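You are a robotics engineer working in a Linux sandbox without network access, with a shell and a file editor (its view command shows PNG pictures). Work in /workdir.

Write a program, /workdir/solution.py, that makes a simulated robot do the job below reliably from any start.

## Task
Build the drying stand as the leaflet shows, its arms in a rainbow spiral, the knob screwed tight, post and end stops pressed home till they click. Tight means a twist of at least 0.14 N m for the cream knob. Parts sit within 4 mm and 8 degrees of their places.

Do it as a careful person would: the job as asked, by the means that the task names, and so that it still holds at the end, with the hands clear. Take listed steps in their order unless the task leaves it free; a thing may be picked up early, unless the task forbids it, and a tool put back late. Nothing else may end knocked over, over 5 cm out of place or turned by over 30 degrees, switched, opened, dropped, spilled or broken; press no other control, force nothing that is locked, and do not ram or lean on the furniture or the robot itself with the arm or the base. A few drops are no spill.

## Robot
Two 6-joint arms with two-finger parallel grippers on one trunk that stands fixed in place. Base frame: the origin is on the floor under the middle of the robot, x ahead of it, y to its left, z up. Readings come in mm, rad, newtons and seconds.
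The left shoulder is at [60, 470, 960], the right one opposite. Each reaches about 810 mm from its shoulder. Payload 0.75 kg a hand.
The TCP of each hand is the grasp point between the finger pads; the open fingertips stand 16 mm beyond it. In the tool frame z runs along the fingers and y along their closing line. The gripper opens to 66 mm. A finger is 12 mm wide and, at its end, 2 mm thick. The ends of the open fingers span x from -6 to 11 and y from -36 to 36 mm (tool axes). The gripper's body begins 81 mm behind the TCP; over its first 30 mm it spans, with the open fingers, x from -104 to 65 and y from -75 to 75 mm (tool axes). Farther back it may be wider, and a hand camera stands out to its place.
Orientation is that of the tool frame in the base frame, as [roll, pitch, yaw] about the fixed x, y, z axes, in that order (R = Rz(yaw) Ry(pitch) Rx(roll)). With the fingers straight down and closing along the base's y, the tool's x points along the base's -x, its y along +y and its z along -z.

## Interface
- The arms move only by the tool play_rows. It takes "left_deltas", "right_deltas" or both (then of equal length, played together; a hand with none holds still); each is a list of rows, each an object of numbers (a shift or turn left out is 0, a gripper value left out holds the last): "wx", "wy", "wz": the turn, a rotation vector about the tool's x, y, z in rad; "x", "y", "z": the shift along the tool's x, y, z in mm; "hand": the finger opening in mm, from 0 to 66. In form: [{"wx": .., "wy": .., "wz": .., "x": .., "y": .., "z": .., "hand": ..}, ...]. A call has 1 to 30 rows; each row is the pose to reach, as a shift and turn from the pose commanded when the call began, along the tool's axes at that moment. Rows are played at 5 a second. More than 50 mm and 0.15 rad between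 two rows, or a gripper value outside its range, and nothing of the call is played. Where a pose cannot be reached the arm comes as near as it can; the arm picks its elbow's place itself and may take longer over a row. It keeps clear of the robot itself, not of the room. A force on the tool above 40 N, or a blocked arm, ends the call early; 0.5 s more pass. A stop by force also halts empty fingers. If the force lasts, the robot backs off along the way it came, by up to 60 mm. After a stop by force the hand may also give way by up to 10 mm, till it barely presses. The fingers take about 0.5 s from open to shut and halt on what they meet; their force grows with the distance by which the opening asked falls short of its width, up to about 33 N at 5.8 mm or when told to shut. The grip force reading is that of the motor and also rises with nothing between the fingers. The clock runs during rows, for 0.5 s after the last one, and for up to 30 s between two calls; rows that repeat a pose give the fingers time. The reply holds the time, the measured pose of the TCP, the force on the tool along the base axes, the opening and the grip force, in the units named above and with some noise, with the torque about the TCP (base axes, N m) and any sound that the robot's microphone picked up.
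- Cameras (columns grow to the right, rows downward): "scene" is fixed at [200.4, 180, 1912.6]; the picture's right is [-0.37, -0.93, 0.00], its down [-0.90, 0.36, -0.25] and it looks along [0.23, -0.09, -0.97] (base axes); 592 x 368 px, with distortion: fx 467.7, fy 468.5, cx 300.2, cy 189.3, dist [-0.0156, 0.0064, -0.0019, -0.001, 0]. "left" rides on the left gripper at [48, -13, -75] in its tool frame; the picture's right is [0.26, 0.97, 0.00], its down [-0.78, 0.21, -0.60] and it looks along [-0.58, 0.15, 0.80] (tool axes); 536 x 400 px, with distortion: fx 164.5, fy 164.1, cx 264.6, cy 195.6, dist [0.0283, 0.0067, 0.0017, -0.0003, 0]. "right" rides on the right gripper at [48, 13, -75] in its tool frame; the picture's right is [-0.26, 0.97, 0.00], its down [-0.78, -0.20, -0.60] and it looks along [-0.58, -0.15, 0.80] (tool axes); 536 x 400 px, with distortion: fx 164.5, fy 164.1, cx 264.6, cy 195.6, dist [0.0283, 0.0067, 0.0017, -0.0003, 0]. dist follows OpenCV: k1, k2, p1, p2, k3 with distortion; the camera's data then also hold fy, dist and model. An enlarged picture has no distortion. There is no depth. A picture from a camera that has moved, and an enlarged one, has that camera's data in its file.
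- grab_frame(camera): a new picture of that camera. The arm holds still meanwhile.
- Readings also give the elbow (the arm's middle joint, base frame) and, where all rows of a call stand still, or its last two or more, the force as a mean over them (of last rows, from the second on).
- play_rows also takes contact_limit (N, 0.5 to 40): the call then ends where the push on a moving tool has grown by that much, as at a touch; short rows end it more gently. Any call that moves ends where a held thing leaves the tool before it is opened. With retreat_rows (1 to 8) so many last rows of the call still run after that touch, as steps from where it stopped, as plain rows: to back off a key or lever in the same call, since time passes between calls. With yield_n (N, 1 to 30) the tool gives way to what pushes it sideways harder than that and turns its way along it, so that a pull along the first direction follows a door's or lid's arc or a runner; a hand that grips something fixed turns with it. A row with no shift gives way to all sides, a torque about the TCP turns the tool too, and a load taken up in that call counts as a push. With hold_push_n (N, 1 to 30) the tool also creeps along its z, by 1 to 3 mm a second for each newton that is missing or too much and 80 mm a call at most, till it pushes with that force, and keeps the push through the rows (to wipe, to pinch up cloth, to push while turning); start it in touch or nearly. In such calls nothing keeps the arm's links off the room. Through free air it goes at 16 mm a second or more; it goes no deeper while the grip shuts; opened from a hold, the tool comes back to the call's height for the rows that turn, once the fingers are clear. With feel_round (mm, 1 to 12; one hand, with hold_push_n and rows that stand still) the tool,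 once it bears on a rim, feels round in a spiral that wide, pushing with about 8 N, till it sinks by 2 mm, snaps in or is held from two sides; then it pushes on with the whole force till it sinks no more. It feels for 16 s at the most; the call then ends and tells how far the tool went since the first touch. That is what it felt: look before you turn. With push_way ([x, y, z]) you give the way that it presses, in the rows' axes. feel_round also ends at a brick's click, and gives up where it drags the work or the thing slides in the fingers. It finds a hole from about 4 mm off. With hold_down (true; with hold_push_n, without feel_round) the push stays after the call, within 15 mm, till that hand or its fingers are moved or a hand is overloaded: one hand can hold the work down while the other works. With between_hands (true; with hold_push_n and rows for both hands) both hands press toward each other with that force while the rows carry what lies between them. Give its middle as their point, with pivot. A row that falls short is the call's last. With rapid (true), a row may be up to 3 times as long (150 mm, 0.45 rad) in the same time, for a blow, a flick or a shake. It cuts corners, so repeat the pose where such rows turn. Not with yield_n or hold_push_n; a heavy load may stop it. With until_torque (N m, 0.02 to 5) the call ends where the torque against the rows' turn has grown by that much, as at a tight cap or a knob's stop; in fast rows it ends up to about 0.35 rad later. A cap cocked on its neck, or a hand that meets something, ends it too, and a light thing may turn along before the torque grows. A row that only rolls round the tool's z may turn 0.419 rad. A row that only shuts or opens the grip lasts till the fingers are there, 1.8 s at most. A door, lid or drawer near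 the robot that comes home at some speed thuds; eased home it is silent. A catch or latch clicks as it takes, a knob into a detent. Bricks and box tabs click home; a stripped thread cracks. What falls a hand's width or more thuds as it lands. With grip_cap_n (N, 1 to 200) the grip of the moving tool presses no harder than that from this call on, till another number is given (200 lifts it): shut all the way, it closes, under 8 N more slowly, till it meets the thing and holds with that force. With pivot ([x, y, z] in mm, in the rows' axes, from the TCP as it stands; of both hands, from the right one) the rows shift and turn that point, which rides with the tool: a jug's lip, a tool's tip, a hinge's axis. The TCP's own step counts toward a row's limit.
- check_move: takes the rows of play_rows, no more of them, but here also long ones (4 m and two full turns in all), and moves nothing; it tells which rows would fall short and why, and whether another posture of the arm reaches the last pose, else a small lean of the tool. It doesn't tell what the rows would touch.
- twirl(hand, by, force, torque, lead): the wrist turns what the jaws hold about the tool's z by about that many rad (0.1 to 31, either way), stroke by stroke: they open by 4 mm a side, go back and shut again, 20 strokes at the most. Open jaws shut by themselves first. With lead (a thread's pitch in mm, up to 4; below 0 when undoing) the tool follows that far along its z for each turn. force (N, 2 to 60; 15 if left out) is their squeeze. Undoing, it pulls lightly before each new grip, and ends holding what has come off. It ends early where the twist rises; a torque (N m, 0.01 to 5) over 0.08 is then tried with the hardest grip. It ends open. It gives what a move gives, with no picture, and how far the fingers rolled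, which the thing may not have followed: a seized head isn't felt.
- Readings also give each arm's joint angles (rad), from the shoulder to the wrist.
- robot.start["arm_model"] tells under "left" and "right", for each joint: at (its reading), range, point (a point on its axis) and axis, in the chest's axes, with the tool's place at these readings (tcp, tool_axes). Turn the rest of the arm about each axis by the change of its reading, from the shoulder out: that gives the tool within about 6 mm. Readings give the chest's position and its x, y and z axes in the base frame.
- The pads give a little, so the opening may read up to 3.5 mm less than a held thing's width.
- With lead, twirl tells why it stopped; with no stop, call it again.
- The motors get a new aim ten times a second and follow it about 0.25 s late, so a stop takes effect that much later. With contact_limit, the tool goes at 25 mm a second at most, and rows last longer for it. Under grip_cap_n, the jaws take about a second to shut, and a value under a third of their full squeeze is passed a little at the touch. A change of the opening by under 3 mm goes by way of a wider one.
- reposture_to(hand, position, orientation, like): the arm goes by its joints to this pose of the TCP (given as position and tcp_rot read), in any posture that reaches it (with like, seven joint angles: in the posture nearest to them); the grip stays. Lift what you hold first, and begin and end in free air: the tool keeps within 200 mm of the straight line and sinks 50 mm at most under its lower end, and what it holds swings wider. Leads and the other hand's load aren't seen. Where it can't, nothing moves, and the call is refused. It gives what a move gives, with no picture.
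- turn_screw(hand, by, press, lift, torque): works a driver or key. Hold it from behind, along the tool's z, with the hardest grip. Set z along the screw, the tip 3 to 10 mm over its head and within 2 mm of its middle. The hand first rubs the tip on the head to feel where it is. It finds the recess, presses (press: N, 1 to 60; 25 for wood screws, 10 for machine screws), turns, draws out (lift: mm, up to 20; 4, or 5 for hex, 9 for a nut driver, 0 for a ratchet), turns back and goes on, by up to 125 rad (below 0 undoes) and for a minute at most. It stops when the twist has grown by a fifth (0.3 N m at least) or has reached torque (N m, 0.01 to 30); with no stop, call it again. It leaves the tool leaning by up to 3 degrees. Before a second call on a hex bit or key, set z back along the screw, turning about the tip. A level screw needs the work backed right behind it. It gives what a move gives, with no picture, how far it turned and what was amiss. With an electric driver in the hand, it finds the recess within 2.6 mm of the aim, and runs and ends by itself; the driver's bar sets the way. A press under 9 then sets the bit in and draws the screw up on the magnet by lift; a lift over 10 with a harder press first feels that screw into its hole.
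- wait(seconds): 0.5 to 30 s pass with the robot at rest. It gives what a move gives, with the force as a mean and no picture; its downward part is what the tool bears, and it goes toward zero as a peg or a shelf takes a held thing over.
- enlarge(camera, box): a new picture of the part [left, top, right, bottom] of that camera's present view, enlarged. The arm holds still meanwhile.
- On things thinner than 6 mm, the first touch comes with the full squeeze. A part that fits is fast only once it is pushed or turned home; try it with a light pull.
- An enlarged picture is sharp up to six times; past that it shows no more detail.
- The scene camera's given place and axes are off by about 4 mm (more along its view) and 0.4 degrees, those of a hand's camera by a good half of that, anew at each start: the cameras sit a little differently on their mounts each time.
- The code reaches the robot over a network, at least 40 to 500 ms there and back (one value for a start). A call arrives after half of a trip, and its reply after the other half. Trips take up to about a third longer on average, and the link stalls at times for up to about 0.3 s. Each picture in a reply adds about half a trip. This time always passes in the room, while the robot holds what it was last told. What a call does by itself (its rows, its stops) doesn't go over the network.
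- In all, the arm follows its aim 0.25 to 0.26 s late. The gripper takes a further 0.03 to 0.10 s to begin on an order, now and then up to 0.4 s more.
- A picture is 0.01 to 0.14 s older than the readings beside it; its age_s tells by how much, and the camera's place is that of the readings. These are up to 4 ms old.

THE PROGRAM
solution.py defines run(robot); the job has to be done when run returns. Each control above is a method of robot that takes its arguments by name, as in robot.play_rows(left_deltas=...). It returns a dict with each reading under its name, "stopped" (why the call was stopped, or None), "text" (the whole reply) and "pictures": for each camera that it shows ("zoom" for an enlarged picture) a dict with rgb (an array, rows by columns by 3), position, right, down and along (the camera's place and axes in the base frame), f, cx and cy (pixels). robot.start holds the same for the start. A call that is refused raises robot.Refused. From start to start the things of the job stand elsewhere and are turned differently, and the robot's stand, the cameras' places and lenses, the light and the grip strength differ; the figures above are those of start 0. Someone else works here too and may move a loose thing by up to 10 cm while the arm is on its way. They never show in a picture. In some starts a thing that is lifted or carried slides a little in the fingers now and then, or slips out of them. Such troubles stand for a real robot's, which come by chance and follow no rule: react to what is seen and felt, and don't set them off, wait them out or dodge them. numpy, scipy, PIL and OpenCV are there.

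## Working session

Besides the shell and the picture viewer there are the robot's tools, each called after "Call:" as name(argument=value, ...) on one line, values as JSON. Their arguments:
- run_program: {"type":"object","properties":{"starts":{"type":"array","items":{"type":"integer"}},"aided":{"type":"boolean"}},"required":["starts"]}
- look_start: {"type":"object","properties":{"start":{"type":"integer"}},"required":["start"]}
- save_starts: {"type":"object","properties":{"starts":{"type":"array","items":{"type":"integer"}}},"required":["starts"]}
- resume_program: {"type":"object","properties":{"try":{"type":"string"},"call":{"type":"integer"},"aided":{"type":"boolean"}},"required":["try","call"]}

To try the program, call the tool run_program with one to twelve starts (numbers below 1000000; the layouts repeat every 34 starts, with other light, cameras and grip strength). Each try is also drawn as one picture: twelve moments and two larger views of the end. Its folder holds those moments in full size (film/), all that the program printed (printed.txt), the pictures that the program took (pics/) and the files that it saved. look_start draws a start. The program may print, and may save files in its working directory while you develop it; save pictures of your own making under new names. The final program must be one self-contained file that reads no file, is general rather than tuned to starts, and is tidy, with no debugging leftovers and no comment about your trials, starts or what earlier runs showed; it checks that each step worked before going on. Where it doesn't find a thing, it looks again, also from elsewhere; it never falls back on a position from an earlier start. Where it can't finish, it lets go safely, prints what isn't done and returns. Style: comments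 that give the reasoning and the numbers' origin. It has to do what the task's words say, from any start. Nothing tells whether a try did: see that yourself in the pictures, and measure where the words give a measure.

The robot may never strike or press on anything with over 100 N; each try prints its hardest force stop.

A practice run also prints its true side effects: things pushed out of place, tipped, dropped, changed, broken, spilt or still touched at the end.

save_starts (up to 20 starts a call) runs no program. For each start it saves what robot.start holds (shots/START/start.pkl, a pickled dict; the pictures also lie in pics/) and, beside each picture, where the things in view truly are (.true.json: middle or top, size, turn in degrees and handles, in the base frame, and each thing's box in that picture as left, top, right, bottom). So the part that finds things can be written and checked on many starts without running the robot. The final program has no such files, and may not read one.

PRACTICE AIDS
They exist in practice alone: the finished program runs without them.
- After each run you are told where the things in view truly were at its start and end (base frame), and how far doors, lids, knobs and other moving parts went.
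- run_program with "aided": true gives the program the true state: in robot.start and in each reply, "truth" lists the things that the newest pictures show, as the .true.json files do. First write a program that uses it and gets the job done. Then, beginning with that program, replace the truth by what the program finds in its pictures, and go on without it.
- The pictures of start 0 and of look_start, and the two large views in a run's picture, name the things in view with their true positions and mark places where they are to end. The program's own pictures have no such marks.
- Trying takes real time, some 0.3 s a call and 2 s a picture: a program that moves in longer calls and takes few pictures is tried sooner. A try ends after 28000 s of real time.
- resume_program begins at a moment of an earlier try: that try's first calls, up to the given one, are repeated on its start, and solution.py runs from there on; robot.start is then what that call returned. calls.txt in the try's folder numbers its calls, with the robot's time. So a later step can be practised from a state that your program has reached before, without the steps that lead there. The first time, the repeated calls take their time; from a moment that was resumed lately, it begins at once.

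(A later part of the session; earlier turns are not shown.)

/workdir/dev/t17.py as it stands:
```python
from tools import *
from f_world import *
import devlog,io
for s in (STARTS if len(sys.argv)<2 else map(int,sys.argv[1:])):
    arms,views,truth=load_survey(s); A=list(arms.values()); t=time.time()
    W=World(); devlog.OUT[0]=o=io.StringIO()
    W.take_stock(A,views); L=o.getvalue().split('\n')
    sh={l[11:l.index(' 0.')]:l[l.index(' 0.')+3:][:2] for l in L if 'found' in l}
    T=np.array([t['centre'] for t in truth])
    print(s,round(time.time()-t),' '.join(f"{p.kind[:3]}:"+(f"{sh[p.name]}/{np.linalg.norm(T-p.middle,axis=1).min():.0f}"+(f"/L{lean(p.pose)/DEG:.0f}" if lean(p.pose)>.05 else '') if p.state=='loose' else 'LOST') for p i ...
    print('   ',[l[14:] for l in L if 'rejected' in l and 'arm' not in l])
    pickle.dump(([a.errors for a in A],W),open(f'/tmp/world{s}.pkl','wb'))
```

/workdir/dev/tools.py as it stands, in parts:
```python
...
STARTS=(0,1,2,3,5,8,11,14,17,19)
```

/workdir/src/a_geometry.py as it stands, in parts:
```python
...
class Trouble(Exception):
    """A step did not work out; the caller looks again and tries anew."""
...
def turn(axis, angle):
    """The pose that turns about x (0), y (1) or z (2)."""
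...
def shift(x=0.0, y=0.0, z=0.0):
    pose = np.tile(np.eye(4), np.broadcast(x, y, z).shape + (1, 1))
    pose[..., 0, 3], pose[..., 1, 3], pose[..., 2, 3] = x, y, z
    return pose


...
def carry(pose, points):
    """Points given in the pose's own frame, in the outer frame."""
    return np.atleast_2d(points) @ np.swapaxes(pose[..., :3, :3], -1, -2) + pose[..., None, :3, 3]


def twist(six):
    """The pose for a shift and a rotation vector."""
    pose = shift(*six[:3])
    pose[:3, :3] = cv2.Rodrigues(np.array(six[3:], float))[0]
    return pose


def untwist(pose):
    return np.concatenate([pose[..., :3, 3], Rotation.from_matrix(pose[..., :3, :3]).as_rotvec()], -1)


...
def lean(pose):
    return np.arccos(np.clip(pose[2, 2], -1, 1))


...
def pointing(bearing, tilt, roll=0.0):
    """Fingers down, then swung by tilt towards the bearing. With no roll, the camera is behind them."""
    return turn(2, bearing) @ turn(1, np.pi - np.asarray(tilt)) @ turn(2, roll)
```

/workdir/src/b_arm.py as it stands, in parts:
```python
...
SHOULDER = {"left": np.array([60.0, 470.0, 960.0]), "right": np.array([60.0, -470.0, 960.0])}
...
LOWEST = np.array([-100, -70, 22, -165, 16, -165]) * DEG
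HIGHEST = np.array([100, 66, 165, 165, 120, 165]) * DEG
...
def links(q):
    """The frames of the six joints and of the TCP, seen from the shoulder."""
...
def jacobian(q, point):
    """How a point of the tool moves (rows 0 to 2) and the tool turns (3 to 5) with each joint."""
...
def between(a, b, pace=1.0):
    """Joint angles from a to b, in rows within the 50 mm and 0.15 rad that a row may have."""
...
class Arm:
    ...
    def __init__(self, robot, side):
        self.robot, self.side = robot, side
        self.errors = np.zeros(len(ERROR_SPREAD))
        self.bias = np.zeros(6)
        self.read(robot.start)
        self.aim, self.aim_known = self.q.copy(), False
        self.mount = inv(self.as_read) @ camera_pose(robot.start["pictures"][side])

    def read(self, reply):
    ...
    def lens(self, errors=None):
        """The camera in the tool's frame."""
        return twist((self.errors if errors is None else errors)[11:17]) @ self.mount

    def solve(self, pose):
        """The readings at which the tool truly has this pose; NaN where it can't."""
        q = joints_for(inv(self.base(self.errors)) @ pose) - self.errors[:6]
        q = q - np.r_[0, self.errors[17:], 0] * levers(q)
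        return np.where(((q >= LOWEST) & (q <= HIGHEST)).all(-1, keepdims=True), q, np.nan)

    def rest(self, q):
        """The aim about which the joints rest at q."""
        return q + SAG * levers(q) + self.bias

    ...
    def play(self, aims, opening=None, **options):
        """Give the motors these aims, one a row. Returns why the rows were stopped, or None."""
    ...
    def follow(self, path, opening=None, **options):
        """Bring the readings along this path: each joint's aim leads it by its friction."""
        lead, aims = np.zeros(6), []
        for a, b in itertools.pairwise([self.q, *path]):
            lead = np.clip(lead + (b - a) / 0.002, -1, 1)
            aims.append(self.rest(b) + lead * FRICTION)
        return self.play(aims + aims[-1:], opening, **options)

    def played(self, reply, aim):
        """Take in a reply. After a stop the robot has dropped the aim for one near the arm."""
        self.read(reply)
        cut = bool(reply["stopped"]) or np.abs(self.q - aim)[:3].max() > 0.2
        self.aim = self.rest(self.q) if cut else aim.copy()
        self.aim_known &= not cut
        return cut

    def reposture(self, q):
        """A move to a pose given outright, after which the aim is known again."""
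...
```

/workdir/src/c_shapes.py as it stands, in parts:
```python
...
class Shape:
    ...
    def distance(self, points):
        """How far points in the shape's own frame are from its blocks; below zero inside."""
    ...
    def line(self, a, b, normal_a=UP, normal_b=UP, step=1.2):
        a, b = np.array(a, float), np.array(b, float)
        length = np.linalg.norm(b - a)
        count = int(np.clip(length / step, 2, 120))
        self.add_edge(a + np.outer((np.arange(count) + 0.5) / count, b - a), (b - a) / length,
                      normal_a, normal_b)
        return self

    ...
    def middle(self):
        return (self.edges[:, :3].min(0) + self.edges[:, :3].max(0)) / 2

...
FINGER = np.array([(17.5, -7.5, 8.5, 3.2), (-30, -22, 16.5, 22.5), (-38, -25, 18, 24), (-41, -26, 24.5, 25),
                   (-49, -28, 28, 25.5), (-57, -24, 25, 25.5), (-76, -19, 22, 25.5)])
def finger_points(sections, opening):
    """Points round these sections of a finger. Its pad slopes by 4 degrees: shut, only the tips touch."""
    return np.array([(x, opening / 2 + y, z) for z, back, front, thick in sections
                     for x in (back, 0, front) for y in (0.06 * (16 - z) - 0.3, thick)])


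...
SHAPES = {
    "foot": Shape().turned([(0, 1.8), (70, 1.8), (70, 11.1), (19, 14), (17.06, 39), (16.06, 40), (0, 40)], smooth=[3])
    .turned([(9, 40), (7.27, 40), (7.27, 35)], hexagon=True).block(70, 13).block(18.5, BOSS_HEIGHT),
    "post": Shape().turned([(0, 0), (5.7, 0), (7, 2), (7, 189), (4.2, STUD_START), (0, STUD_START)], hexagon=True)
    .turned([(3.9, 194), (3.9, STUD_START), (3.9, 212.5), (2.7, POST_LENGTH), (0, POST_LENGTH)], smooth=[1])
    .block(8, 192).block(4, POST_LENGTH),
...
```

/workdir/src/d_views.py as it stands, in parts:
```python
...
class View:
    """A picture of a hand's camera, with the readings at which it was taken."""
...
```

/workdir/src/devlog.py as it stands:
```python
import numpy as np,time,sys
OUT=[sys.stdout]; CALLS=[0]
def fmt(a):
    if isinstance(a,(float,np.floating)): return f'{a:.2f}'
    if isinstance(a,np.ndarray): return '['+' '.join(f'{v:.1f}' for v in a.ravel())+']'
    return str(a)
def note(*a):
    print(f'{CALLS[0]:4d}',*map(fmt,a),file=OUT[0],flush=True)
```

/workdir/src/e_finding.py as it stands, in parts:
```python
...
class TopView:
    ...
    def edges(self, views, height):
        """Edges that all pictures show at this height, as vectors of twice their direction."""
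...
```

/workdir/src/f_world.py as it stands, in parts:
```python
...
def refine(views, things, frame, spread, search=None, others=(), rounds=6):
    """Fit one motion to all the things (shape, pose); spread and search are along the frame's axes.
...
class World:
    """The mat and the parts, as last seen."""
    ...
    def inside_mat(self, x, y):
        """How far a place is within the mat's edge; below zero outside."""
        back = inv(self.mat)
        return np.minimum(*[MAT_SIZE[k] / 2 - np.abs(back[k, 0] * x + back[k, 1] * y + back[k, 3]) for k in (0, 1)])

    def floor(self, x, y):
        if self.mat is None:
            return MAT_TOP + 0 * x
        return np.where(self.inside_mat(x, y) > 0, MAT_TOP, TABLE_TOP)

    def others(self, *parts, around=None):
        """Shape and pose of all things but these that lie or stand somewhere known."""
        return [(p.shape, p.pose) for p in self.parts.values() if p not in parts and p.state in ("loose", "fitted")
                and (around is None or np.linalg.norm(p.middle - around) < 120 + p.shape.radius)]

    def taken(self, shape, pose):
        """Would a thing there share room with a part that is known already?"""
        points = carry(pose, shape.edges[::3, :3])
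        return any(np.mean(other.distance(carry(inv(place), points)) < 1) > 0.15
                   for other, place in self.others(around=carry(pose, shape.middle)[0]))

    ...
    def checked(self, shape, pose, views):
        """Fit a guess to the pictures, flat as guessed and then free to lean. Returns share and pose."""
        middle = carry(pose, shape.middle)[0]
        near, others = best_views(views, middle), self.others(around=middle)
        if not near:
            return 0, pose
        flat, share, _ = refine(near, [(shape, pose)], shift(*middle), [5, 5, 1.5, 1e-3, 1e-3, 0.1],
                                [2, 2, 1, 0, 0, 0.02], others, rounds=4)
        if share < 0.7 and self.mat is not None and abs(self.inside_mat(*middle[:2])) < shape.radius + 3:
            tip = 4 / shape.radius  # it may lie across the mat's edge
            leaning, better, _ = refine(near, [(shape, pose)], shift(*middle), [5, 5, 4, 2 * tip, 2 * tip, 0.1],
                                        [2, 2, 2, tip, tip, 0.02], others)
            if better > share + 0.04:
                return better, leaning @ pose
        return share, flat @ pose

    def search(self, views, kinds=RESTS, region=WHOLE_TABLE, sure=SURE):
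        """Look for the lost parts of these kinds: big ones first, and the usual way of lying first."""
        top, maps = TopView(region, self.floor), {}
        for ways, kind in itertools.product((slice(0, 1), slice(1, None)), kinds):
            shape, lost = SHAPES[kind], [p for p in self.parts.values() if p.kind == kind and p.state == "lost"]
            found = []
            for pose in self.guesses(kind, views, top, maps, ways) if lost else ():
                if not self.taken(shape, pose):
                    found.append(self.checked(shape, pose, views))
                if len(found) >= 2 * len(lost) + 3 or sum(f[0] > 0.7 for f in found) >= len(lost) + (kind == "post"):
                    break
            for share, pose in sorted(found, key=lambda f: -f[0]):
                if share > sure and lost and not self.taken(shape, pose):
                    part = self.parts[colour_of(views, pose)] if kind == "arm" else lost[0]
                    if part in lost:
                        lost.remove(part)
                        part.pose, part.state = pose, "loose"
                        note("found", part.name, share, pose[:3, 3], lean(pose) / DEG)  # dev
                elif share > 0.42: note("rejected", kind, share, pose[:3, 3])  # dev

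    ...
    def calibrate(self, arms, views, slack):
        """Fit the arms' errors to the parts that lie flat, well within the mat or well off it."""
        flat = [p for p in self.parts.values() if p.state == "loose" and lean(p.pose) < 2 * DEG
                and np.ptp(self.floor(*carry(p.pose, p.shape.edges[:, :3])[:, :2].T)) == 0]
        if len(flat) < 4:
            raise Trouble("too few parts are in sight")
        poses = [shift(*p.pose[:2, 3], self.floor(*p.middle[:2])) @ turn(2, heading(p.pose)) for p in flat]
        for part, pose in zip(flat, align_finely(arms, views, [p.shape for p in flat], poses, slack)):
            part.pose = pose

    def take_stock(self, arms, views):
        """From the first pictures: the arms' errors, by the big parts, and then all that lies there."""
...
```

```bash
cd /workdir/src; cat > /workdir/dev/ed.py <<'E'
def sub(f,a,b,n=1):
    f='/workdir/src/'+f; s=open(f).read(); assert a in s,(f,a); open(f,'w').write(s.replace(a,b,n))
def cut(f,a,b,new):
    f='/workdir/src/'+f; s=open(f).read(); i=s.index(a); j=s.index(b,i+1) if b else len(s); open(f,'w').write(s[:i]+new+s[j:])
E
cd ../dev; python3 - <<'E'
from ed import *
sub('c_shapes.py','count = int(np.clip(length / step, 2, 120))','count = int(np.clip(length / step, 2, 40))  # few on long edges, so that the ends count too')
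sub('f_world.py','''        points = carry(pose, shape.edges[::3, :3])
        return any(np.mean(other.distance(carry(inv(place), points)) < 1) > 0.15
''','''        inwards = shape.middle - shape.edges[::3, :3]
        points = carry(pose, shape.edges[::3, :3] + 5 * inwards / np.linalg.norm(inwards, axis=1)[:, None])
        return any(np.mean(other.distance(carry(inv(place), points)) < 0) > 0.15
''')
sub('f_world.py','''            if better > share + 0.04:
                return better, leaning @ pose
        return share, flat @ pose
''','''            if better > share + 0.04 and abs(carry(leaning, middle)[0, 2] - middle[2]) < 7:
                return better, leaning @ pose
        return share * (abs(carry(flat, middle)[0, 2] - middle[2]) < 4.5), flat @ pose
''')
E
cat > ../src/g_planning.py <<'E'
from f_world import *

# ---------------------------------------------------------------- planning


def box_points(low, high, step=12):
    axes = [np.linspace(a, b, int(np.ceil((b - a) / step)) + 1) for a, b in zip(low, high)]
    points = np.stack(np.meshgrid(*axes), -1).reshape(-1, 3)
    return points[((points == low) | (points == high)).any(1)]


@functools.cache
def hand_points(side, opening):
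    """Points all over a hand, in the tool's frame, and the room that each is to have (mm)."""
    heights = np.linspace(FINGER[-1, 0], FINGER[0, 0] - 1.5, 18)
    finger = finger_points(np.array([np.interp(heights, FINGER[::-1, 0], c) for c in FINGER[::-1].T]).T, opening)
    points = np.concatenate([
        finger, finger * [1, -1, 1],
        box_points((-20, -75, -103), (27, 75, -70)),  # rail
        box_points((-104, -25, -133), (-45, 25, -88)),  # the big camera
        box_points((41, 4, -96), (62, 22, -74)) * [1, 1 if side == "right" else -1, 1],  # the small one
        box_points((-40, -30, -220), (30, 30, -103), 20)])  # motor and wrist
    return points, np.interp(points[:, 2], [-70, 10], [6, 0])


def pinch(height, depth, tilt):
    """Fingers on an upright thing: depth mm from their tips they pass its axis at about this
    height, but their lower corner stays 2 mm over its underside."""
    aside = np.clip(tilt / (20 * DEG), -1, 1) * (depth < 7) * 4
    height = max(height, 2 + depth * np.cos(tilt) + (8 - abs(aside)) * abs(np.sin(tilt)))
    return shift(z=height) @ pointing(0, tilt) @ shift(-aside, 0, depth - 16)


def grasps(kind, places, height, depth, tilts, liked):
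    """All tool poses in a part's frame for these places and tilts, and how much each is disliked."""
    tilts = np.array(tilts) * DEG
    poses = np.array(places)[:, None] @ np.array([pinch(height, depth, t) for t in tilts])
    dislike = np.tile(((tilts - liked * DEG) / (35 * DEG)) ** 2, len(places))
    return poses.reshape(-1, 4, 4), dislike


AROUND = turn(2, np.arange(0, 360, 15) * DEG)
SIXTHS, HALVES = AROUND[::4], AROUND[::12]
SMALL_TILTS, BIG_TILTS = range(-45, 50, 5), [t for t in range(-90, 95, 5) if abs(t) >= 40]
# The width between the fingers, and the grasps. A positive tilt has the camera underneath.
WIDTHS = {"foot": 36, "post": 14, "dish": 3, "sleeve": 26, "arm": 8, "collar": 30, "knob": 34, "stop": 19}
GRASPS = {
    "foot": grasps("foot", AROUND, 29, 12, SMALL_TILTS, 10),
    "post": grasps("post", [t @ shift(z=z) for t in AROUND[::2] for z in (0, 15, 30)], 72, 10, BIG_TILTS, 60),
    "dish": grasps("dish", [t @ shift(y=y) for t in AROUND for y in (-55, 55)], 11, 6, SMALL_TILTS, 20),
    "sleeve": grasps("sleeve", AROUND, 42, 12, range(-90, 95, 5), 40),
    "arm": grasps("arm", [shift(x) @ t for x in (42, 50, 58) for t in HALVES], 7, 5, SMALL_TILTS, -10),
    "collar": grasps("collar", AROUND, 5, 3, SMALL_TILTS, 0),
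    "knob": grasps("knob", AROUND, 14, 11, SMALL_TILTS, 0),
    "stop": grasps("stop", AROUND, 11, 8, SMALL_TILTS, 0),
}
STAND_OFF = 65  # mm from which a part is looked at before the fingers go round it
LIFT = 45


class Planner(Arm):
    """An arm that knows the room it needs."""

    def __init__(self, robot, side, world):
        super().__init__(robot, side)
        self.world = world
        self.load, self.grip = None, None  # the part that is held, and its pose in the tool's frame

    def room(self, q, opening, things, load=()):
        """For each set of readings, the least room (mm) that hand, forearm and load have to spare."""
        q = np.atleast_2d(q)
        points, needs = hand_points(self.side, round(opening))
        points, needs = np.r_[points, np.reshape(load, (-1, 3))], np.r_[needs, np.zeros(len(load)), [45] * 8]
        elbow, wrist = (SHOULDER[self.side] + frame[:, None, :3, 3] for frame in links(q)[2:4])
        points = np.concatenate([carry(self.tool(q), points),
                                 elbow + np.linspace(0, 1, 8)[:, None] * (wrist - elbow)], 1)
        spare = points[..., 2] - self.world.floor(points[..., 0], points[..., 1]) - needs
        least = np.minimum(spare.min(1), 40)
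        for shape, pose in [(SHAPES["behind"], self.world.mat), *things]:
            near = shape.distance(carry(inv(pose), points[:, ::25].reshape(-1, 3))).reshape(len(q), -1).min(1) < 100
            if near.any():
                least[near] = np.minimum(least[near], (shape.distance(carry(inv(pose), points[near])) - needs).min(1))
        return least

    def strain(self, q):
        """How awkward postures are: near a joint's end, stretched out, or with the wrist straight."""
        soft = np.array([20, 15, 25, 60, 20, 30]) * DEG
        nearness = np.maximum(1 - np.minimum(q - LOWEST, HIGHEST - q) / soft, 0)
        return np.nan_to_num((nearness ** 2).sum(-1) * 3 + 0.1 * q[..., 5] ** 2, nan=np.inf)

    def raised(self, pose, height):
        """The pose lifted, and drawn in a little, as the reach shrinks with the height."""
        inwards = SHOULDER[self.side][:2] - pose[..., :2, 3]
        inwards *= 0.2 * height / np.linalg.norm(inwards, axis=-1, keepdims=True)
        return shift(inwards[..., 0], inwards[..., 1], height) @ pose

    def taking(self, poses):
        """Readings (on the last axis but one) for taking hold at these tool poses: before, there, after."""
        return self.solve(np.stack([poses @ shift(z=-STAND_OFF), poses, self.raised(poses, LIFT)], -3))

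    def giving(self, poses, rise):
        """The same for coming down by rise mm to these tool poses and backing away."""
        return self.solve(np.stack([shift(z=rise) @ poses, poses, poses @ shift(z=-40)], -3))

    def spare(self, q, part, things):
        """The room along the way through these readings, with the fingers open for the part."""
        return self.room(np.concatenate([np.linspace(q[0], q[1], 5), np.linspace(q[1], q[2], 3)[1:]]),
                         WIDTHS[part.kind] + 16, things).min()

    def plan(self, part, goals, rise, start=None, cost=0.0):
        """The best way to bring the part to one of the goals, from start or as it is held.
        Returns (cost, grasp, goal), or None."""
        held = start is None and self.load is part
        start = part.pose if start is None else start
        holds, dislike = (inv(self.grip)[None], np.zeros(1)) if held else GRASPS[part.kind]
        things = self.world.others(part)
        taking = self.taking(start @ holds)
        costs = dislike + (0 if held else self.strain(taking).max(-1))
        able = np.nonzero(np.isfinite(costs))[0]
        giving = self.giving(np.array(goals)[:, None] @ holds[able], rise)
        costs = costs[able] + np.reshape(cost, (-1, 1)) + self.strain(giving).max(-1)
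        known = {}

        def tightness(q, pose):
            key = tuple(np.round(q[1], 3))
            if key not in known:
                spare = min(self.spare(q, part, things), self.clear_of(part, pose, q[1]))
                known[key] = np.inf if spare < -1 else max(2 - spare, 0) / 2
            return known[key]

        best = None
        for g, k in zip(*np.unravel_index(np.argsort(costs, axis=None), costs.shape)):
            total = costs[g, k]
            if total >= (best[0] if best else np.inf):
                break
            total += 0 if held else tightness(taking[able[k]], start)
            total += tightness(giving[g, k], goals[g]) if total < np.inf else 0
            if total < (best[0] if best else np.inf):
                best = total, holds[able[k]], goals[g]
        return best

    def clear_of(self, part, pose, q):
        """The room between a part and the hand that holds it, the fingers apart."""
        points, needs = hand_points(self.side, WIDTHS[part.kind])
        body = points[:, 2] < -69
        return (part.shape.distance(carry(inv(pose) @ self.tool(q), points[body])) - needs[body]).min()

    def route(self, goal, opening):
        """Readings to pass on the way to the goal: straight if there is room, else over the top."""
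        things = self.world.others()
        load = carry(self.grip, self.load.shape.edges[::12, :3]) if self.load else ()

        def spare(a, b):
            path = np.r_[[a], between(a, b, 0.3)]
            return path, self.room(path, opening, things, load)

        def ways_out(q):
            """Postures higher up that are reached from q without coming closer to anything."""
            tool, ways = self.tool(q), [[]]
            for back, height in ((0, 50), (0, 110), (60, 0), (60, 80), (0, 180), (60, 170), (0, 260)):
                for way in ([self.solve(self.raised(tool @ shift(z=-back), height))], [q - [0, height / 500, 0, 0, 0, 0]]):
                    if np.all(way[0] >= LOWEST):
                        room = spare(q, way[0])[1]
                        if room.min() >= min(room[0] - 1.5, 15):
                            ways.append(way)
                            break
            return ways

        best = (-np.inf, [])
        for hard in (False, True):
            ways = itertools.product(ways_out(self.q), ways_out(goal)) if hard else [([], [])]
            for out, back in sorted(ways, key=lambda w: np.abs(np.diff([self.q, *w[0], *w[1], goal], axis=0)).sum()):
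                path, room = spare((out or [self.q])[0], (back or [goal])[0])
                # The arm trails its aim, so the room has to grow with the distance from both ends.
                places = carry(self.tool(path), [(0, 0, 0), (-100, 0, -100)])
                ends = [np.linalg.norm(places - places[k], axis=2).max(1) for k in (0, -1)]
                wanted = np.minimum(22, np.minimum(room[0] + 0.1 * ends[0], room[-1] + 0.1 * ends[1]) - 1.5)
                if np.all(room >= wanted):
                    return out + back + [goal]
                best = max(best, (room.min(), out + back + [goal]), key=lambda b: b[0])
        if best[0] < 3:
            raise Trouble("no free way for the hand")
        return best[1]
E
sed -i 's/def grasps(kind, places/def grasps(places/; s/grasps("[a-z]*", /grasps(/' ../src/g_planning.py
export OMP_NUM_THREADS=1 OPENBLAS_NUM_THREADS=1; (python3 t17.py 0 1 2 3 5 > /tmp/o1 2>&1 & python3 t17.py 8 11 14 17 19 > /tmp/o2 2>&1; wait); cat /tmp/o1 /tmp/o2 | sed 's/ arm:[0-9/]*//g'
```

```text
0 40 foo:78/4 dis:90/4 cra:80/16 pos:79/3/L90 sle:82/4 kno:72/97 col:69/4 sto:80/43 sto:77/4 sto:76/4 sto:73/4 sto:71/4 sto:71/4
    ['post 0.71 [378.2 -57.7 754.9]', 'collar 0.49 [720.2 -398.8 732.5]']
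1 39 foo:79/2 dis:90/3 cra:79/18 pos:78/2/L90 sle:80/2 kno:69/94 col:76/2 sto:79/48 sto:77/2 sto:76/2 sto:76/3 sto:75/2 sto:71/3
    ['post 0.71 [379.0 -53.1 755.0]']
2 39 foo:81/7 dis:92/10 cra:84/19 pos:76/4/L90 sle:78/5 kno:65/94 col:70/10 sto:74/10 sto:73/61 sto:72/10 sto:71/9 sto:68/9 sto:66/10
    ['post 0.72 [282.2 0.4 754.8]']
3 53 foo:62/9 dis:64/16/L178 cra:69/16 pos:70/7/L90 sle:65/10 kno:63/168/L12 col:79/7 sto:83/63 sto:77/9 sto:75/9 sto:75/9 sto:73/8 sto:67/10
    ['cradle 0.60 [360.5 304.2 731.7]', 'cradle 0.59 [382.6 -29.5 735.1]', 'cradle 0.53 [324.8 -675.5 727.6]', 'cradle 0.45 [334.3 -18.4 737.2]', 'post 0.62 [381.0 -111.4 753.7]', 'post 0.43 [321.7 192.7 741.2]', 'dish 0.55 [613.7 393.8 751.2]', 'dish 0.46 [613.9 400.3 746.5]']
5 54 foo:73/2 dis:85/4 cra:71/17 pos:67/3/L90 sle:83/2 kno:LOST col:78/2 sto:75/191 sto:74/2 sto:74/2 sto:71/2 sto:71/2 sto:65/2
    ['post 0.61 [328.7 -57.6 753.4]', 'post 0.44 [269.3 168.9 735.3]', 'post 0.43 [269.5 211.2 737.2]']
8 48 foo:64/6 dis:69/14 cra:76/17 pos:72/13/L90 sle:65/7 kno:62/100 col:59/16 sto:63/114 sto:57/5 sto:LOST sto:LOST sto:LOST sto:LOST
    ['dish 0.52 [519.7 470.7 736.2]', 'dish 0.47 [513.6 485.8 730.2]', 'post 0.63 [290.3 -11.6 753.3]', 'collar 0.44 [829.8 399.9 729.0]', 'stop 0.54 [554.5 -117.9 737.8]', 'stop 0.53 [553.2 -167.3 737.9]', 'stop 0.52 [493.2 -217.1 736.5]', 'stop 0.46 [493.0 -167.0 736.5]']
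Traceback (most recent call last):
  File "/workdir/dev/t17.py", line 7, in <module>
    W.take_stock(A,views); L=o.getvalue().split('\n')
    ~~~~~~~~~~~~^^^^^^^^^
  File "/workdir/src/f_world.py", line 164, in take_stock
    self.calibrate(arms, views, 2.0)
    ~~~~~~~~~~~~~~^^^^^^^^^^^^^^^^^^
  File "/workdir/src/f_world.py", line 155, in calibrate
    raise Trouble("too few parts are in sight")
a_geometry.Trouble: too few parts are in sight
```

```bash
cd /workdir/dev; python3 - <<'E'
from ed import *
cut('f_world.py','        flat, share, _ = refine(near','    def search(','''        best, tip = (0, pose), 4 / shape.radius
        # Before the mat is known the arms' errors are too, so that heights and tilts mean little.
        for leaning in (True,) if self.mat is None else (False, True):
            motion, share, _ = refine(near, [(shape, pose)], shift(*middle),
                                      [5, 5, 4, 2 * tip, 2 * tip, 0.1] if leaning else [5, 5, 1.5, 1e-3, 1e-3, 0.1],
                                      [2, 2, 2, tip, tip, 0.02] if leaning else [2, 2, 1, 0, 0, 0.02], others, 5)
            if self.mat is None or share > best[0] + 0.04 and abs(carry(motion, middle)[0, 2] - middle[2]) < 5 + 3 * leaning:
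                best = share, motion @ pose
            if best[0] > 0.7 or self.mat is None or abs(self.inside_mat(*middle[:2])) > shape.radius + 3:
                break  # only across the mat's edge may a part lean
        return best

''')
sub('f_world.py','lean(p.pose) < 2 * DEG','lean(p.pose) < 6 * DEG')
E
export OMP_NUM_THREADS=1 OPENBLAS_NUM_THREADS=1; (python3 t17.py 0 1 2 3 5 > /tmp/o1 2>&1 & python3 t17.py 8 11 14 17 19 > /tmp/o2 2>&1; wait); cat /tmp/o1 /tmp/o2 | sed 's/ arm:[0-9/]*//g'
```

```text
0 40 foo:77/4 dis:91/4 cra:79/16 pos:79/3/L90 sle:81/4 kno:72/97 col:78/4 sto:81/43 sto:79/4 sto:79/4 sto:78/4 sto:76/4 sto:76/4
    ['foot 0.43 [774.5 -332.3 739.5]', 'post 0.71 [378.4 -57.6 754.5]']
1 39 foo:79/2 dis:91/3 cra:79/18 pos:78/2/L90 sle:76/2 kno:69/94 col:77/2 sto:79/48 sto:78/2 sto:77/2 sto:77/3 sto:74/2 sto:72/3
    ['post 0.72 [378.5 -52.3 755.0]']
2 36 foo:79/6 dis:90/10 cra:85/19 pos:76/4/L90 sle:78/5 kno:66/93 col:71/9 sto:78/9 sto:76/9 sto:75/10 sto:75/9 sto:73/61 sto:70/10
    ['foot 0.43 [408.6 67.4 733.2]', 'post 0.73 [281.3 1.5 754.7]']
3 41 foo:72/7 dis:83/11 cra:76/16 pos:75/5/L90 sle:70/9 kno:64/165/L12 col:80/5 sto:81/62 sto:78/7 sto:77/7 sto:76/7 sto:72/7 sto:66/8
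    ['dish 0.52 [609.4 394.6 730.6]', 'dish 0.49 [606.6 399.8 732.6]', 'post 0.66 [380.2 -109.0 754.1]', 'post 0.43 [320.6 210.3 740.4]', 'post 0.43 [320.1 196.3 741.0]', 'post 0.43 [319.8 183.5 741.5]']
5 41 foo:77/2 dis:91/3 cra:79/17 pos:76/2/L90 sle:84/1 kno:62/56 col:78/1 sto:77/2 sto:75/190 sto:74/1 sto:74/1 sto:72/2 sto:71/1
    ['post 0.69 [328.3 -54.1 754.1]', 'post 0.44 [267.3 428.5 735.7]', 'post 0.42 [267.2 458.5 735.4]']
8 47 foo:82/4 dis:90/4 cra:82/17 pos:77/3/L90 sle:79/4 kno:65/98 col:74/3 sto:72/3 sto:71/3 sto:71/3 sto:70/3 sto:69/104 sto:67/3
    ['post 0.66 [282.5 -6.6 754.2]', 'post 0.42 [222.8 423.3 733.2]']
11 46 foo:81/7 dis:79/9 cra:79/20 pos:77/5/L90 sle:81/9 kno:68/127 col:73/10/L20 sto:81/56 sto:80/10 sto:77/9 sto:74/10 sto:73/10 sto:72/9
    ['post 0.68 [331.9 -99.3 755.6]', 'post 0.44 [270.4 -88.6 738.8]', 'post 0.43 [270.6 -103.4 739.0]']
14 43 foo:80/3 dis:84/4 cra:81/18 pos:79/3/L90 sle:71/4 kno:72/152 col:77/2L18 sto:80/3 sto:76/3 sto:76/4 sto:74/3 sto:73/65 sto:71/3
    ['post 0.68 [328.2 -151.6 755.0]', 'post 0.49 [265.3 351.2 737.3]', 'post 0.47 [265.4 365.1 737.0]', 'post 0.45 [265.5 376.1 736.9]']
17 40 foo:83/6 dis:83/9 cra:79/19 pos:77/4/L90 sle:72/5 kno:67/128 col:80/5 sto:85/48 sto:80/6 sto:79/6 sto:79/6 sto:76/6 sto:74/6
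    ['post 0.65 [328.5 -101.9 754.9]', 'post 0.42 [262.2 394.2 736.2]']
19 36 foo:75/1 dis:80/5 cra:79/18 pos:75/2/L90 sle:LOST kno:68/94 col:81/3 sto:77/2 sto:77/3 sto:77/2 sto:76/3 sto:74/2 sto:72/134
    ['post 0.72 [379.3 -50.5 754.9]', 'sleeve 0.45 [329.1 334.0 729.0]', 'sleeve 0.43 [627.7 -340.5 731.7]']
```

```bash
cd /workdir/src; cat > h_hand.py <<'E'
from g_planning import *

# ------------------------------------------------- moving, looking, holding
PARKED = shift(330, -560, 1050) @ pointing(-20 * DEG, 0)  # for the right hand
MIRROR = np.diag([1.0, -1, 1, 1])


class Hand(Planner):
    def __init__(self, robot, side, world):
        super().__init__(robot, side, world)
        self.wide = View(robot.start["pictures"][side], self)

    def own(self, pose):
        """A pose for the right hand, mirrored if this is the left."""
        return pose if self.side == "right" else MIRROR @ pose @ MIRROR

    def move(self, path, opening=None, free=True):
        if not np.isfinite(path).all():
            raise Trouble("a pose is out of reach")
        moved = np.abs(path[-1] - self.q) > 3 * FRICTION
        stopped = self.follow(path, opening)
        note("   move", self.side, len(path), (path[-1] - self.q) * 1000, "bias", self.bias * 1000, self.force)  # dev
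        if stopped:
            raise Trouble(f"the {self.side} hand was stopped: {stopped}")
        if free:
            self.bias += 0.4 * moved * np.clip(path[-1] - self.q, -0.03, 0.03)

    def travel(self, goal, opening=None):
        """Go to these readings by a free way, halting at its corners so as not to cut them."""
        if not np.isfinite(goal).all():
            raise Trouble("a pose is out of reach")
        corners = self.route(goal, max(self.opening, opening or 0))
        self.move(np.concatenate([[*between(a, b, 0.7 if self.load else 0.9), b]
                                  for a, b in itertools.pairwise([self.q, *corners])]), opening)

    def glide(self, pose, step=10, opening=None, free=True):
        """Go to a tool pose in a straight line, step mm a row."""
        now = self.tool()
        way = untwist(inv(now) @ pose)
        rows = int(max(np.linalg.norm(way[:3]) / step, np.linalg.norm(way[3:]) / 0.08)) + 1
        self.move(self.solve(np.array([now @ twist(way * (k + 1) / rows) for k in range(rows)])), opening, free)

    def settle(self, pose, point, tolerance):
        """Bring a point of the tool to where this pose has it. The big joints move in jerks of
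        2 mm, so the last bit is left to the wrist, which turns the tool by a trifle for it."""
        for tries in range(7):
            miss = (carry(pose, point) - carry(self.tool(), point))[0]
            note("   settle", miss)  # dev
            if np.hypot(*miss[:2]) < tolerance and abs(miss[2]) < 1.3:
                return
            step = self.solve(pose) - self.q
            if not np.isfinite(step).all():
                raise Trouble("a pose is out of reach")
            if np.linalg.norm(miss) < 4 and (abs(miss[2]) < 1.3 or tries > 2):
                moves = jacobian(self.q, point)[:3, 3:5] * [[1], [1], [0.3]]
                step = np.r_[0, 0, 0, np.linalg.solve(moves.T @ moves + 400 * np.eye(2), moves.T @ (miss * [1, 1, 0.3])), 0]
            way = np.sign(step) * (np.abs(step) > 0.0006)
            lead = way * np.maximum(FRICTION, way * (self.aim - self.rest(self.q)))
            if self.play([self.rest(self.q) + np.abs(way) * step + lead] * 2):
                raise Trouble(f"the {self.side} hand met something")

    def fingers(self, opening, **options):
        self.play([self.aim] * 3, opening, **options)

    def park(self):
        self.travel(self.solve(self.own(PARKED)), 0)

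    def picture(self, points=None):
        """A picture enlarged round these points, or of the whole view."""
        if points is None:
            return View(self.robot.grab_frame(camera=self.side)["pictures"][self.side], self)
        pixels, size = self.wide.pixels(carry(inv(self.tool() @ self.lens()), points)), self.wide.size
        low, high = np.clip(pixels.min(0), 0, size), np.clip(pixels.max(0), 0, size)
        half = size / 2 * np.clip(((high - low) / size).max(), 1 / 6, 0.9)
        middle = np.clip((low + high) / 2, half, size - half)
        box = np.r_[middle - half, middle + half].round().astype(int).tolist()
        return View(self.robot.enlarge(camera=self.side, box=box)["pictures"]["zoom"], self)

    def look_at(self, part, views, search=3.0):
        """Take one more picture of a part that is not held, and fit its pose to all of them."""
        views.append(self.picture(ball(part.middle, part.shape.radius + 2 * search + 2)))
        tip = 1 / part.shape.radius
        motion, share, last = refine(views, [(part.shape, part.pose)], shift(*part.middle),
                                     [4, 4, 2, 0.01 + tip / 4, 0.01 + tip / 4, 0.06],
                                     np.array([1, 1, 0.5, 0.003, 0.003, 0.01]) * search,
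                                     self.world.others(part, around=part.middle))
        note("  look_at", part.name, share, last, carry(motion, part.middle)[0] - part.middle, untwist(motion)[3:] / DEG)  # dev
        note.picture(views[-1], [(part.shape, motion @ part.pose)], part.name)  # dev
        if last < 0.45:
            part.state = "lost"
            raise Trouble(f"the {part.name} is not where it was")
        part.pose = motion @ part.pose

    def take(self, part, grasp):
        """Pick a part up, looking at it again and again on the way in."""
        width, views = WIDTHS[part.kind], []
        self.travel(self.solve(part.pose @ grasp @ shift(z=-STAND_OFF)), width + 20)
        self.look_at(part, views)
        self.glide(part.pose @ grasp @ shift(z=-28))
        self.look_at(part, views, 1.5)
        self.glide(part.pose @ grasp, 6, free=False)
        self.settle(part.pose @ grasp, TIP, 1.0)
        self.look_at(part, views, 1.0)
        self.fingers(0)
        note("  closed", self.opening)  # dev
        if not width - 5 < self.opening < width + 3 or self.opening < 0.3:
            self.fingers(width + 20)
            self.glide(self.tool() @ shift(z=-40))
            raise Trouble(f"the fingers missed the {part.name}")
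        self.load, part.state, self.grip = part, "held", inv(self.tool()) @ part.pose
        self.grip[1, 3] -= (self.grip @ grasp)[1, 3]  # the fingers have centred it
        self.glide(self.raised(self.tool(), LIFT), 8)
        self.check_hold()

    def check_hold(self, near=None):
        """See how the part sits in the fingers; near names the points of it that matter most."""
        part, tool = self.load, self.tool()
        points = part.shape.edges[:, :3] if near is None else near
        view = self.picture(ball(carry(tool @ self.grip, points), 6))
        motion, share, _ = refine([view], [(part.shape, tool @ self.grip)], tool @ shift(*TIP),
                                  [2, 1.5, 2, 0.02, 0.06, 0.02], [1.5, 1.5, 1.5, 0.01, 0.03, 0.01])
        note("  hold", part.name, share, untwist(inv(tool) @ motion @ tool) / [1, 1, 1, DEG, DEG, DEG], self.opening)  # dev
        note.picture(view, [(part.shape, motion @ tool @ self.grip)], "hold")  # dev
        self.grip = inv(tool) @ motion @ tool @ self.grip
        part.pose = tool @ self.grip

    def let_go(self, state):
        """Ease off, open the fingers and draw them back."""
        part = self.load
        part.pose, part.state, self.load = self.tool() @ self.grip, state, None
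        self.fingers(WIDTHS[part.kind] + 14)
        self.glide(self.tool() @ shift(z=-40), 8)

    def put(self, goals, cost=0.0):
        """Set the held part down on the table in one of these poses."""
        part = self.load
        plan = self.plan(part, goals, LIFT, cost=cost)
        if not plan:
            raise Trouble(f"no place is in reach for the {part.name}")
        self.travel(self.solve(shift(z=LIFT) @ plan[2] @ inv(self.grip)))
        self.check_hold()
        self.glide(shift(z=7) @ plan[2] @ inv(self.grip))
        self.glide(shift(z=-2) @ plan[2] @ inv(self.grip), 3, free=False)
        self.let_go("loose")
        part.pose = plan[2]
        self.look_at(part, [])


TIP = np.array([0.0, 0.0, 10.0])  # the middle of the pads


def ball(points, radius):
    """Points that span the room within radius of the given ones."""
    return (np.atleast_2d(points)[:, None] + radius * np.r_[np.eye(3), -np.eye(3)]).reshape(-1, 3)
E
cat > i_job.py <<'E'
from h_hand import *

# ----------------------------------------------------------------- the job
# Poses of the right hand from which its half of the table is seen from many sides:
# x, y, z in mm, and bearing, tilt and roll in degrees.
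LOOKOUTS = [(380, -560, 940, 0, 15, 0), (520, -520, 900, 70, 15, -40), (560, -300, 910, 20, 20, -120),
            (420, -300, 880, -40, 20, -30), (400, -200, 1030, 30, 10, 0), (300, -240, 950, 70, 15, 70),
            (460, -130, 900, -10, 25, 70), (520, -80, 880, 50, 35, 0), (320, -40, 900, 100, 15, 20)]
SITE_DISTANCE = 430  # from the right shoulder: there the hand can come down on all six pegs
# The leaflet's order, and each part's height over the foot's underside.
SOCKET_DEPTH = 25
HEIGHTS = {"post": BOSS_HEIGHT - SOCKET_DEPTH, "dish": BOSS_HEIGHT, "sleeve": 43,
           **{colour: 103 + HUB_HEIGHT * k for k, colour in enumerate(HUES)}, "collar": 211, "knob": 220,
           **{stop: 103 + HUB_HEIGHT * k + PAD_HEIGHT for k, stop in enumerate(STOPS)}}
ALIKE = {"foot": SIXTHS, "post": SIXTHS, "arm": [FLAT]}  # turns that make no difference; others are round


class Job:
    def __init__(self, robot):
        self.robot, self.world = robot, World()
        self.parts = self.world.parts
        self.right, self.left = self.hands = [Hand(robot, side, self.world) for side in ("right", "left")]

    def survey(self):
        """Both hands sweep the table, the left in reverse order so that they don't meet."""
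        views = []
        for stations in zip(LOOKOUTS, LOOKOUTS[::-1]):
            goals = [hand.rest(hand.solve(hand.own(shift(*s[:3]) @ pointing(*np.multiply(s[3:], DEG)))))
                     for hand, s in zip(self.hands, stations)]
            if not views:
                for hand, goal in zip(self.hands, goals):
                    hand.reposture(goal)
            count = max(len(between(hand.aim, goal, 0.8)) for hand, goal in zip(self.hands, goals))
            reply = self.robot.play_rows(**{
                hand.side + "_deltas": hand.rows([*np.linspace(hand.aim, goal, count + 1)[1:], goal, goal], 0)
                for hand, goal in zip(self.hands, goals)})
            for hand, goal in zip(self.hands, goals):
                hand.played(reply, goal)
                # The half of the picture that the fingers leave free is also taken enlarged.
                views += [hand.picture()] + [View(self.robot.enlarge(camera=hand.side, box=box)["pictures"]["zoom"], hand)
                                             for box in ([28, 0, 284, 191], [252, 0, 508, 191])]
        note.save("survey", views)  # dev
        self.world.take_stock(self.hands, views)

    def site(self):
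        """Where the stand is built: on the bare table right of the mat, furthest from the loose parts."""
        sites = []
        for bearing in np.arange(-45, 25) * DEG:
            place = SHOULDER["right"] + SITE_DISTANCE * np.array([np.cos(bearing), np.sin(bearing), 0])
            beside = -self.world.inside_mat(*place[:2])
            if 110 < beside < 215:
                site = shift(*place[:2], TABLE_TOP) @ turn(2, bearing + 30 * DEG)
                room = min(shape.distance(carry(inv(pose), site[:3, 3]))[0]
                           for shape, pose in self.world.others(self.parts["foot"]))
                sites.append((min(room, 230) - 0.2 * abs(beside - 160), site))
        return max(sites, key=lambda s: s[0])[1]

    def seats(self, part, foot=None):
        """The poses that the part may have in the finished stand, and its way down to them."""
        foot = self.parts["foot"].pose if foot is None else foot
        seat, top = foot @ shift(z=HEIGHTS[part.name]), HEIGHTS["post"] + POST_LENGTH
        if part.kind == "arm":
            seat = seat @ turn(2, list(HUES).index(part.name) * 60 * DEG)
        if part.kind == "stop":
            seat = seat @ turn(2, STOPS.index(part.name) * 60 * DEG) @ shift(ARM_LENGTH)
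            top = HEIGHTS[part.name] + PEG_TOP - PAD_HEIGHT
        if part.kind == "post":
            top = BOSS_HEIGHT
        return seat @ np.array(ALIKE.get(part.kind, AROUND)), top - HEIGHTS[part.name]

    def free_spots(self, part):
        """Poses on the mat in which the part would lie as usual, with room for fingers round it."""
        x, y = np.meshgrid(np.arange(-170, 171, 20), np.arange(-330, 331, 20))
        turns = AROUND[::2] if part.kind in ("arm", "post") else [FLAT]
        spots = ((self.world.mat @ shift(x.ravel(), y.ravel()))[:, None] @ turns @ RESTS[part.kind][0][0]).reshape(-1, 4, 4)
        points = carry(spots, part.shape.edges[::len(part.shape.edges) // 50, :3])
        gap = np.min([shape.distance(carry(inv(pose), points)) for shape, pose in self.world.others(part)], axis=(0, 2))
        wanted = 6 if part.kind == "foot" else 16
        keep = (gap > wanted) & (self.world.inside_mat(points[..., 0], points[..., 1]).min(1) > 3)
        return spots[keep], np.maximum(1 - (gap[keep] - wanted) / 25, 0)

    def relay(self, part, goals, rise):
        """A hand and a spot to which it can bring the part, such that the right hand can go on from there."""
        spots, costs = self.free_spots(part)
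        costs = costs + self.right.ease(part, spots, goals, rise)
        best = None
        for hand in self.hands:
            reach = np.linalg.norm(spots[:, :2, 3] - SHOULDER[hand.side][:2], axis=1)
            first = np.argsort(costs + (np.maximum(reach - 520, 0) / 80) ** 2)[:40]
            turns = [FLAT] if part.kind in ("arm", "post") else AROUND[::2]
            tried, weights = (spots[first, None] @ turns).reshape(-1, 4, 4), np.repeat(costs[first], len(turns))
            for _ in range(5):
                plan = hand.plan(part, tried, LIFT, cost=weights)
                if not plan or best and plan[0] > best[1][0]:
                    break
                if self.right.plan(part, goals, rise, start=plan[2]):
                    best = hand, plan, tried, weights
                    break
                weights[np.linalg.norm(tried[:, :3, 3] - plan[2][:3, 3], axis=1) < 10] = np.inf
        return best

    def fetch(self, part, goals, rise):
        """Get the part into the right hand, held so that it can be brought to one of the goals."""
        for _ in range(3):
            plan = self.right.plan(part, goals, rise)
            relay = None if plan and plan[0] < 4 else self.relay(part, goals, rise)
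            note("fetch", part.name, plan and plan[0], relay and (relay[0].side, round(relay[1][0], 1)))  # dev
            if plan and (not relay or plan[0] < relay[1][0] + 2):
                return self.right.take(part, plan[1])
            if not relay:
                break
            hand, plan, spots, costs = relay
            if hand is self.left:
                self.right.park()
            hand.take(part, plan[1])
            hand.put(spots, costs)
            if hand is self.left:
                hand.park()
        raise Trouble(f"the {part.name} is out of reach")

    def place_foot(self):
        foot, site = self.parts["foot"], self.site()
        self.fetch(foot, site @ SIXTHS, LIFT)
        self.right.put(site @ SIXTHS)
        foot.state = "fitted"
E
cd ../dev; python3 - <<'E'
from ed import *
sub('g_planning.py','''    def clear_of(''','''    def ease(self, part, starts, goals, rise):
        """The least strain with which the part could be brought to a goal from each start, room aside."""
        holds, dislike = GRASPS[part.kind]
        costs = dislike + self.strain(self.giving(goals[:, None] @ holds, rise)).max(-1).min(0)
        able = np.argsort(costs)[:len(costs) // 2]
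        near = np.linalg.norm(starts[:, :2, 3] - SHOULDER[self.side][:2], axis=1) < 760
        ease = np.full(len(starts), np.inf)
        ease[near] = (costs[able] + self.strain(self.solve(starts[near, None] @ holds[able]))).min(1)
        return ease

    def clear_of(''')
E
cat >> ../src/devlog.py <<'E'
note.picture=lambda *a:None
note.save=lambda *a:None
E
cat > t21.py <<'E'
from tools import *
from i_job import *
def mkjob(s):
    st,log=pickle.load(open(f'/workdir/runs/011_start{s}/survey.pkl','rb'))
    errs,W=pickle.load(open(f'/tmp/world{s}.pkl','rb'))
    J=Job(type('R',(),{'start':st})); J.world=W; J.parts=W.parts
    for h,e in zip(J.hands,errs): h.world=W; h.errors=e
    return J
def tilt(part,g,pose):
    T=pose@g; return round(np.arcsin(-T[2,0])/DEG)
if __name__=='__main__':
  for s in (STARTS if len(sys.argv)<2 else map(int,sys.argv[1:])):
    J=mkjob(s); site=J.site(); out=[]; t=time.time()
    for name in ['foot',*HEIGHTS]:
        p=J.parts[name]
        goals,rise=(site@SIXTHS,LIFT) if name=='foot' else J.seats(p)
        if name!='foot': rise+=25
        txt=name[:3]+':'
        if p.state=='loose':
            plan=J.right.plan(p,goals,rise)
            relay=None if plan and plan[0]<4 else J.relay(p,goals,rise)
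            if relay and not(plan and plan[0]<relay[1][0]+2):
                txt+=f'{relay[0].side[0]}{relay[1][0]:.1f}t{tilt(p,relay[1][1],p.pose)}>'; p.pose=relay[1][2]; plan=J.right.plan(p,goals,rise)
            txt+=f'{plan[0]:.1f}t{tilt(p,plan[1],plan[2])}' if plan else 'NONE'
        p.pose,p.state=(site if name=='foot' else goals[0]),'fitted'; out.append(txt)
    print(s,round(time.time()-t),site[:2,3].round(),' '.join(out),flush=True)
E
export OMP_NUM_THREADS=1 OPENBLAS_NUM_THREADS=1; (timeout 500 python3 t21.py 0 1 2 3 5 > /tmp/o1 2>&1 & timeout 500 python3 t21.py 8 11 14 17 19 > /tmp/o2 2>&1; wait); cat /tmp/o1 /tmp/o2
```

```text
0 12 [ 482. -552.] foo:3.7t40 pos:1.0t60 dis:l1.0t25>0.6t30 sle:l0.7t25>1.4t55 red:1.3t-15 ora:l2.2t-30>0.9t-30 yel:0.1t-10 gre:l3.0t-15>1.9t-40 blu:0.3t-15 pur:l2.8t-35>0.9t-10 col:1.4t25 kno:0.4t15 red:0.1t10 ora:0.5t20 yel:0.1t5 gre:1.8t30 blu:0.3t10 pur:1.0t25
1 7 [ 469. -603.] foo:l2.8t30>0.7t25 pos:1.0t60 dis:l0.9t25>0.6t30 sle:4.0t55 red:1.3t-15 ora:l2.0t-30>1.0t-30 yel:0.1t-10 gre:l2.4t-30>1.3t-30 blu:0.3t-15 pur:l2.8t-30>0.9t-10 col:0.1t0 kno:0.4t15 red:0.9t25 ora:0.5t20 yel:0.1t5 gre:2.0t30 blu:0.3t15 pur:1.2t25
2 18 [ 488. -515.] foo:1.2t30 pos:1.2t60 dis:l0.2t15>0.6t30 sle:l1.0t25>1.5t55 red:1.9t-15 ora:l1.4t-15>1.0t-30 yel:0.1t-10 gre:l0.7t0>0.4t5 blu:0.3t-10 pur:l0.7t-20>0.1t0 col:0.0t0 kno:0.0t0 red:0.7t20 ora:0.1t5 yel:0.3t15 gre:0.0t0 blu:0.2t10 pur:0.0t5
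3 9 [ 459. -631.] foo:1.8t30 pos:1.0t65 dis:l1.0t25>0.7t30 sle:NONE red:1.1t-15 ora:l2.2t-30>1.1t-30 yel:0.1t-10 gre:l2.8t-20>1.6t-35 blu:0.4t-15 pur:l2.9t-30>1.0t-10 col:0.0t0 kno:2.4t15 red:0.8t20 ora:0.5t20 yel:0.1t5 gre:1.1t25 blu:0.0t5 pur:0.7t20
5 14 [ 469. -603.] foo:2.0t30 pos:1.2t65 dis:l0.4t15>0.6t30 sle:l1.0t25>1.5t55 red:1.3t-15 ora:l1.4t-20>0.7t-15 yel:0.1t-10 gre:l1.2t-25>0.4t5 blu:0.3t-15 pur:l1.4t-25>0.6t-10 col:0.1t10 kno:0.1t10 red:0.3t10 ora:0.1t-10 yel:0.0t0 gre:0.3t15 blu:0.6t20 pur:0.0t5
8 15 [ 486. -530.] foo:3.9t40 pos:1.3t60 dis:l0.3t15>0.7t30 sle:NONE red:1.7t-15 ora:l1.0t-20>0.7t10 yel:0.1t-10 gre:l0.7t-20>0.2t0 blu:0.3t-15 pur:l0.8t-5>0.6t10 col:l4.3t40>0.0t0 kno:0.0t0 red:0.6t20 ora:0.1t5 yel:0.2t10 gre:0.0t0 blu:0.6t10 pur:0.0t5
11 13 [ 456. -638.] foo:1.1t30 pos:1.1t65 dis:l0.4t20>0.6t30 sle:5.6t55 red:1.5t-15 ora:l1.7t-15>4.5t-15 yel:0.1t-10 gre:l1.3t-25>0.5t5 blu:0.3t-10 pur:l1.6t-15>1.1t15 col:0.3t-10 kno:1.6t0 red:0.0t0 ora:0.0t0 yel:0.0t0 gre:0.5t20 blu:0.3t10 pur:0.2t10
14 12 [ 429. -691.] foo:0.7t25 pos:1.0t45 dis:l0.3t20>0.6t30 sle:l1.4t35>1.5t55 red:1.3t-15 ora:l1.3t0>1.0t-30 yel:0.1t-10 gre:l1.2t-20>0.5t5 blu:0.3t-10 pur:l1.4t-20>0.7t-10 col:0.2t0 kno:0.0t0 red:0.0t0 ora:0.0t0 yel:0.1t5 gre:0.3t15 blu:0.0t0 pur:0.0t5
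17 10 [ 461. -624.] foo:1.0t25 pos:1.2t45 dis:l0.4t20>0.6t30 sle:2.8t55 red:1.4t-15 ora:l1.5t-5>1.2t-35 yel:0.1t-10 gre:l1.2t-25>0.4t5 blu:0.3t-15 pur:l1.5t-25>0.7t-10 col:0.0t0 kno:1.5t0 red:0.2t10 ora:0.0t0 yel:0.2t10 gre:0.0t5 blu:0.4t15 pur:0.0t5
19 8 [ 475. -581.] foo:1.5t30 pos:1.0t60 dis:l0.9t30>0.6t30 sle: red:1.1t-15 ora:l2.1t-30>1.0t-30 yel:0.1t-10 gre:l2.5t-30>1.3t-30 blu:0.3t-10 pur:l2.8t-30>0.9t-10 col:0.0t0 kno:0.4t15 red:2.1t30 ora:1.2t25 yel:1.0t25 gre:0.1t5 blu:0.3t15 pur:0.9t5
```

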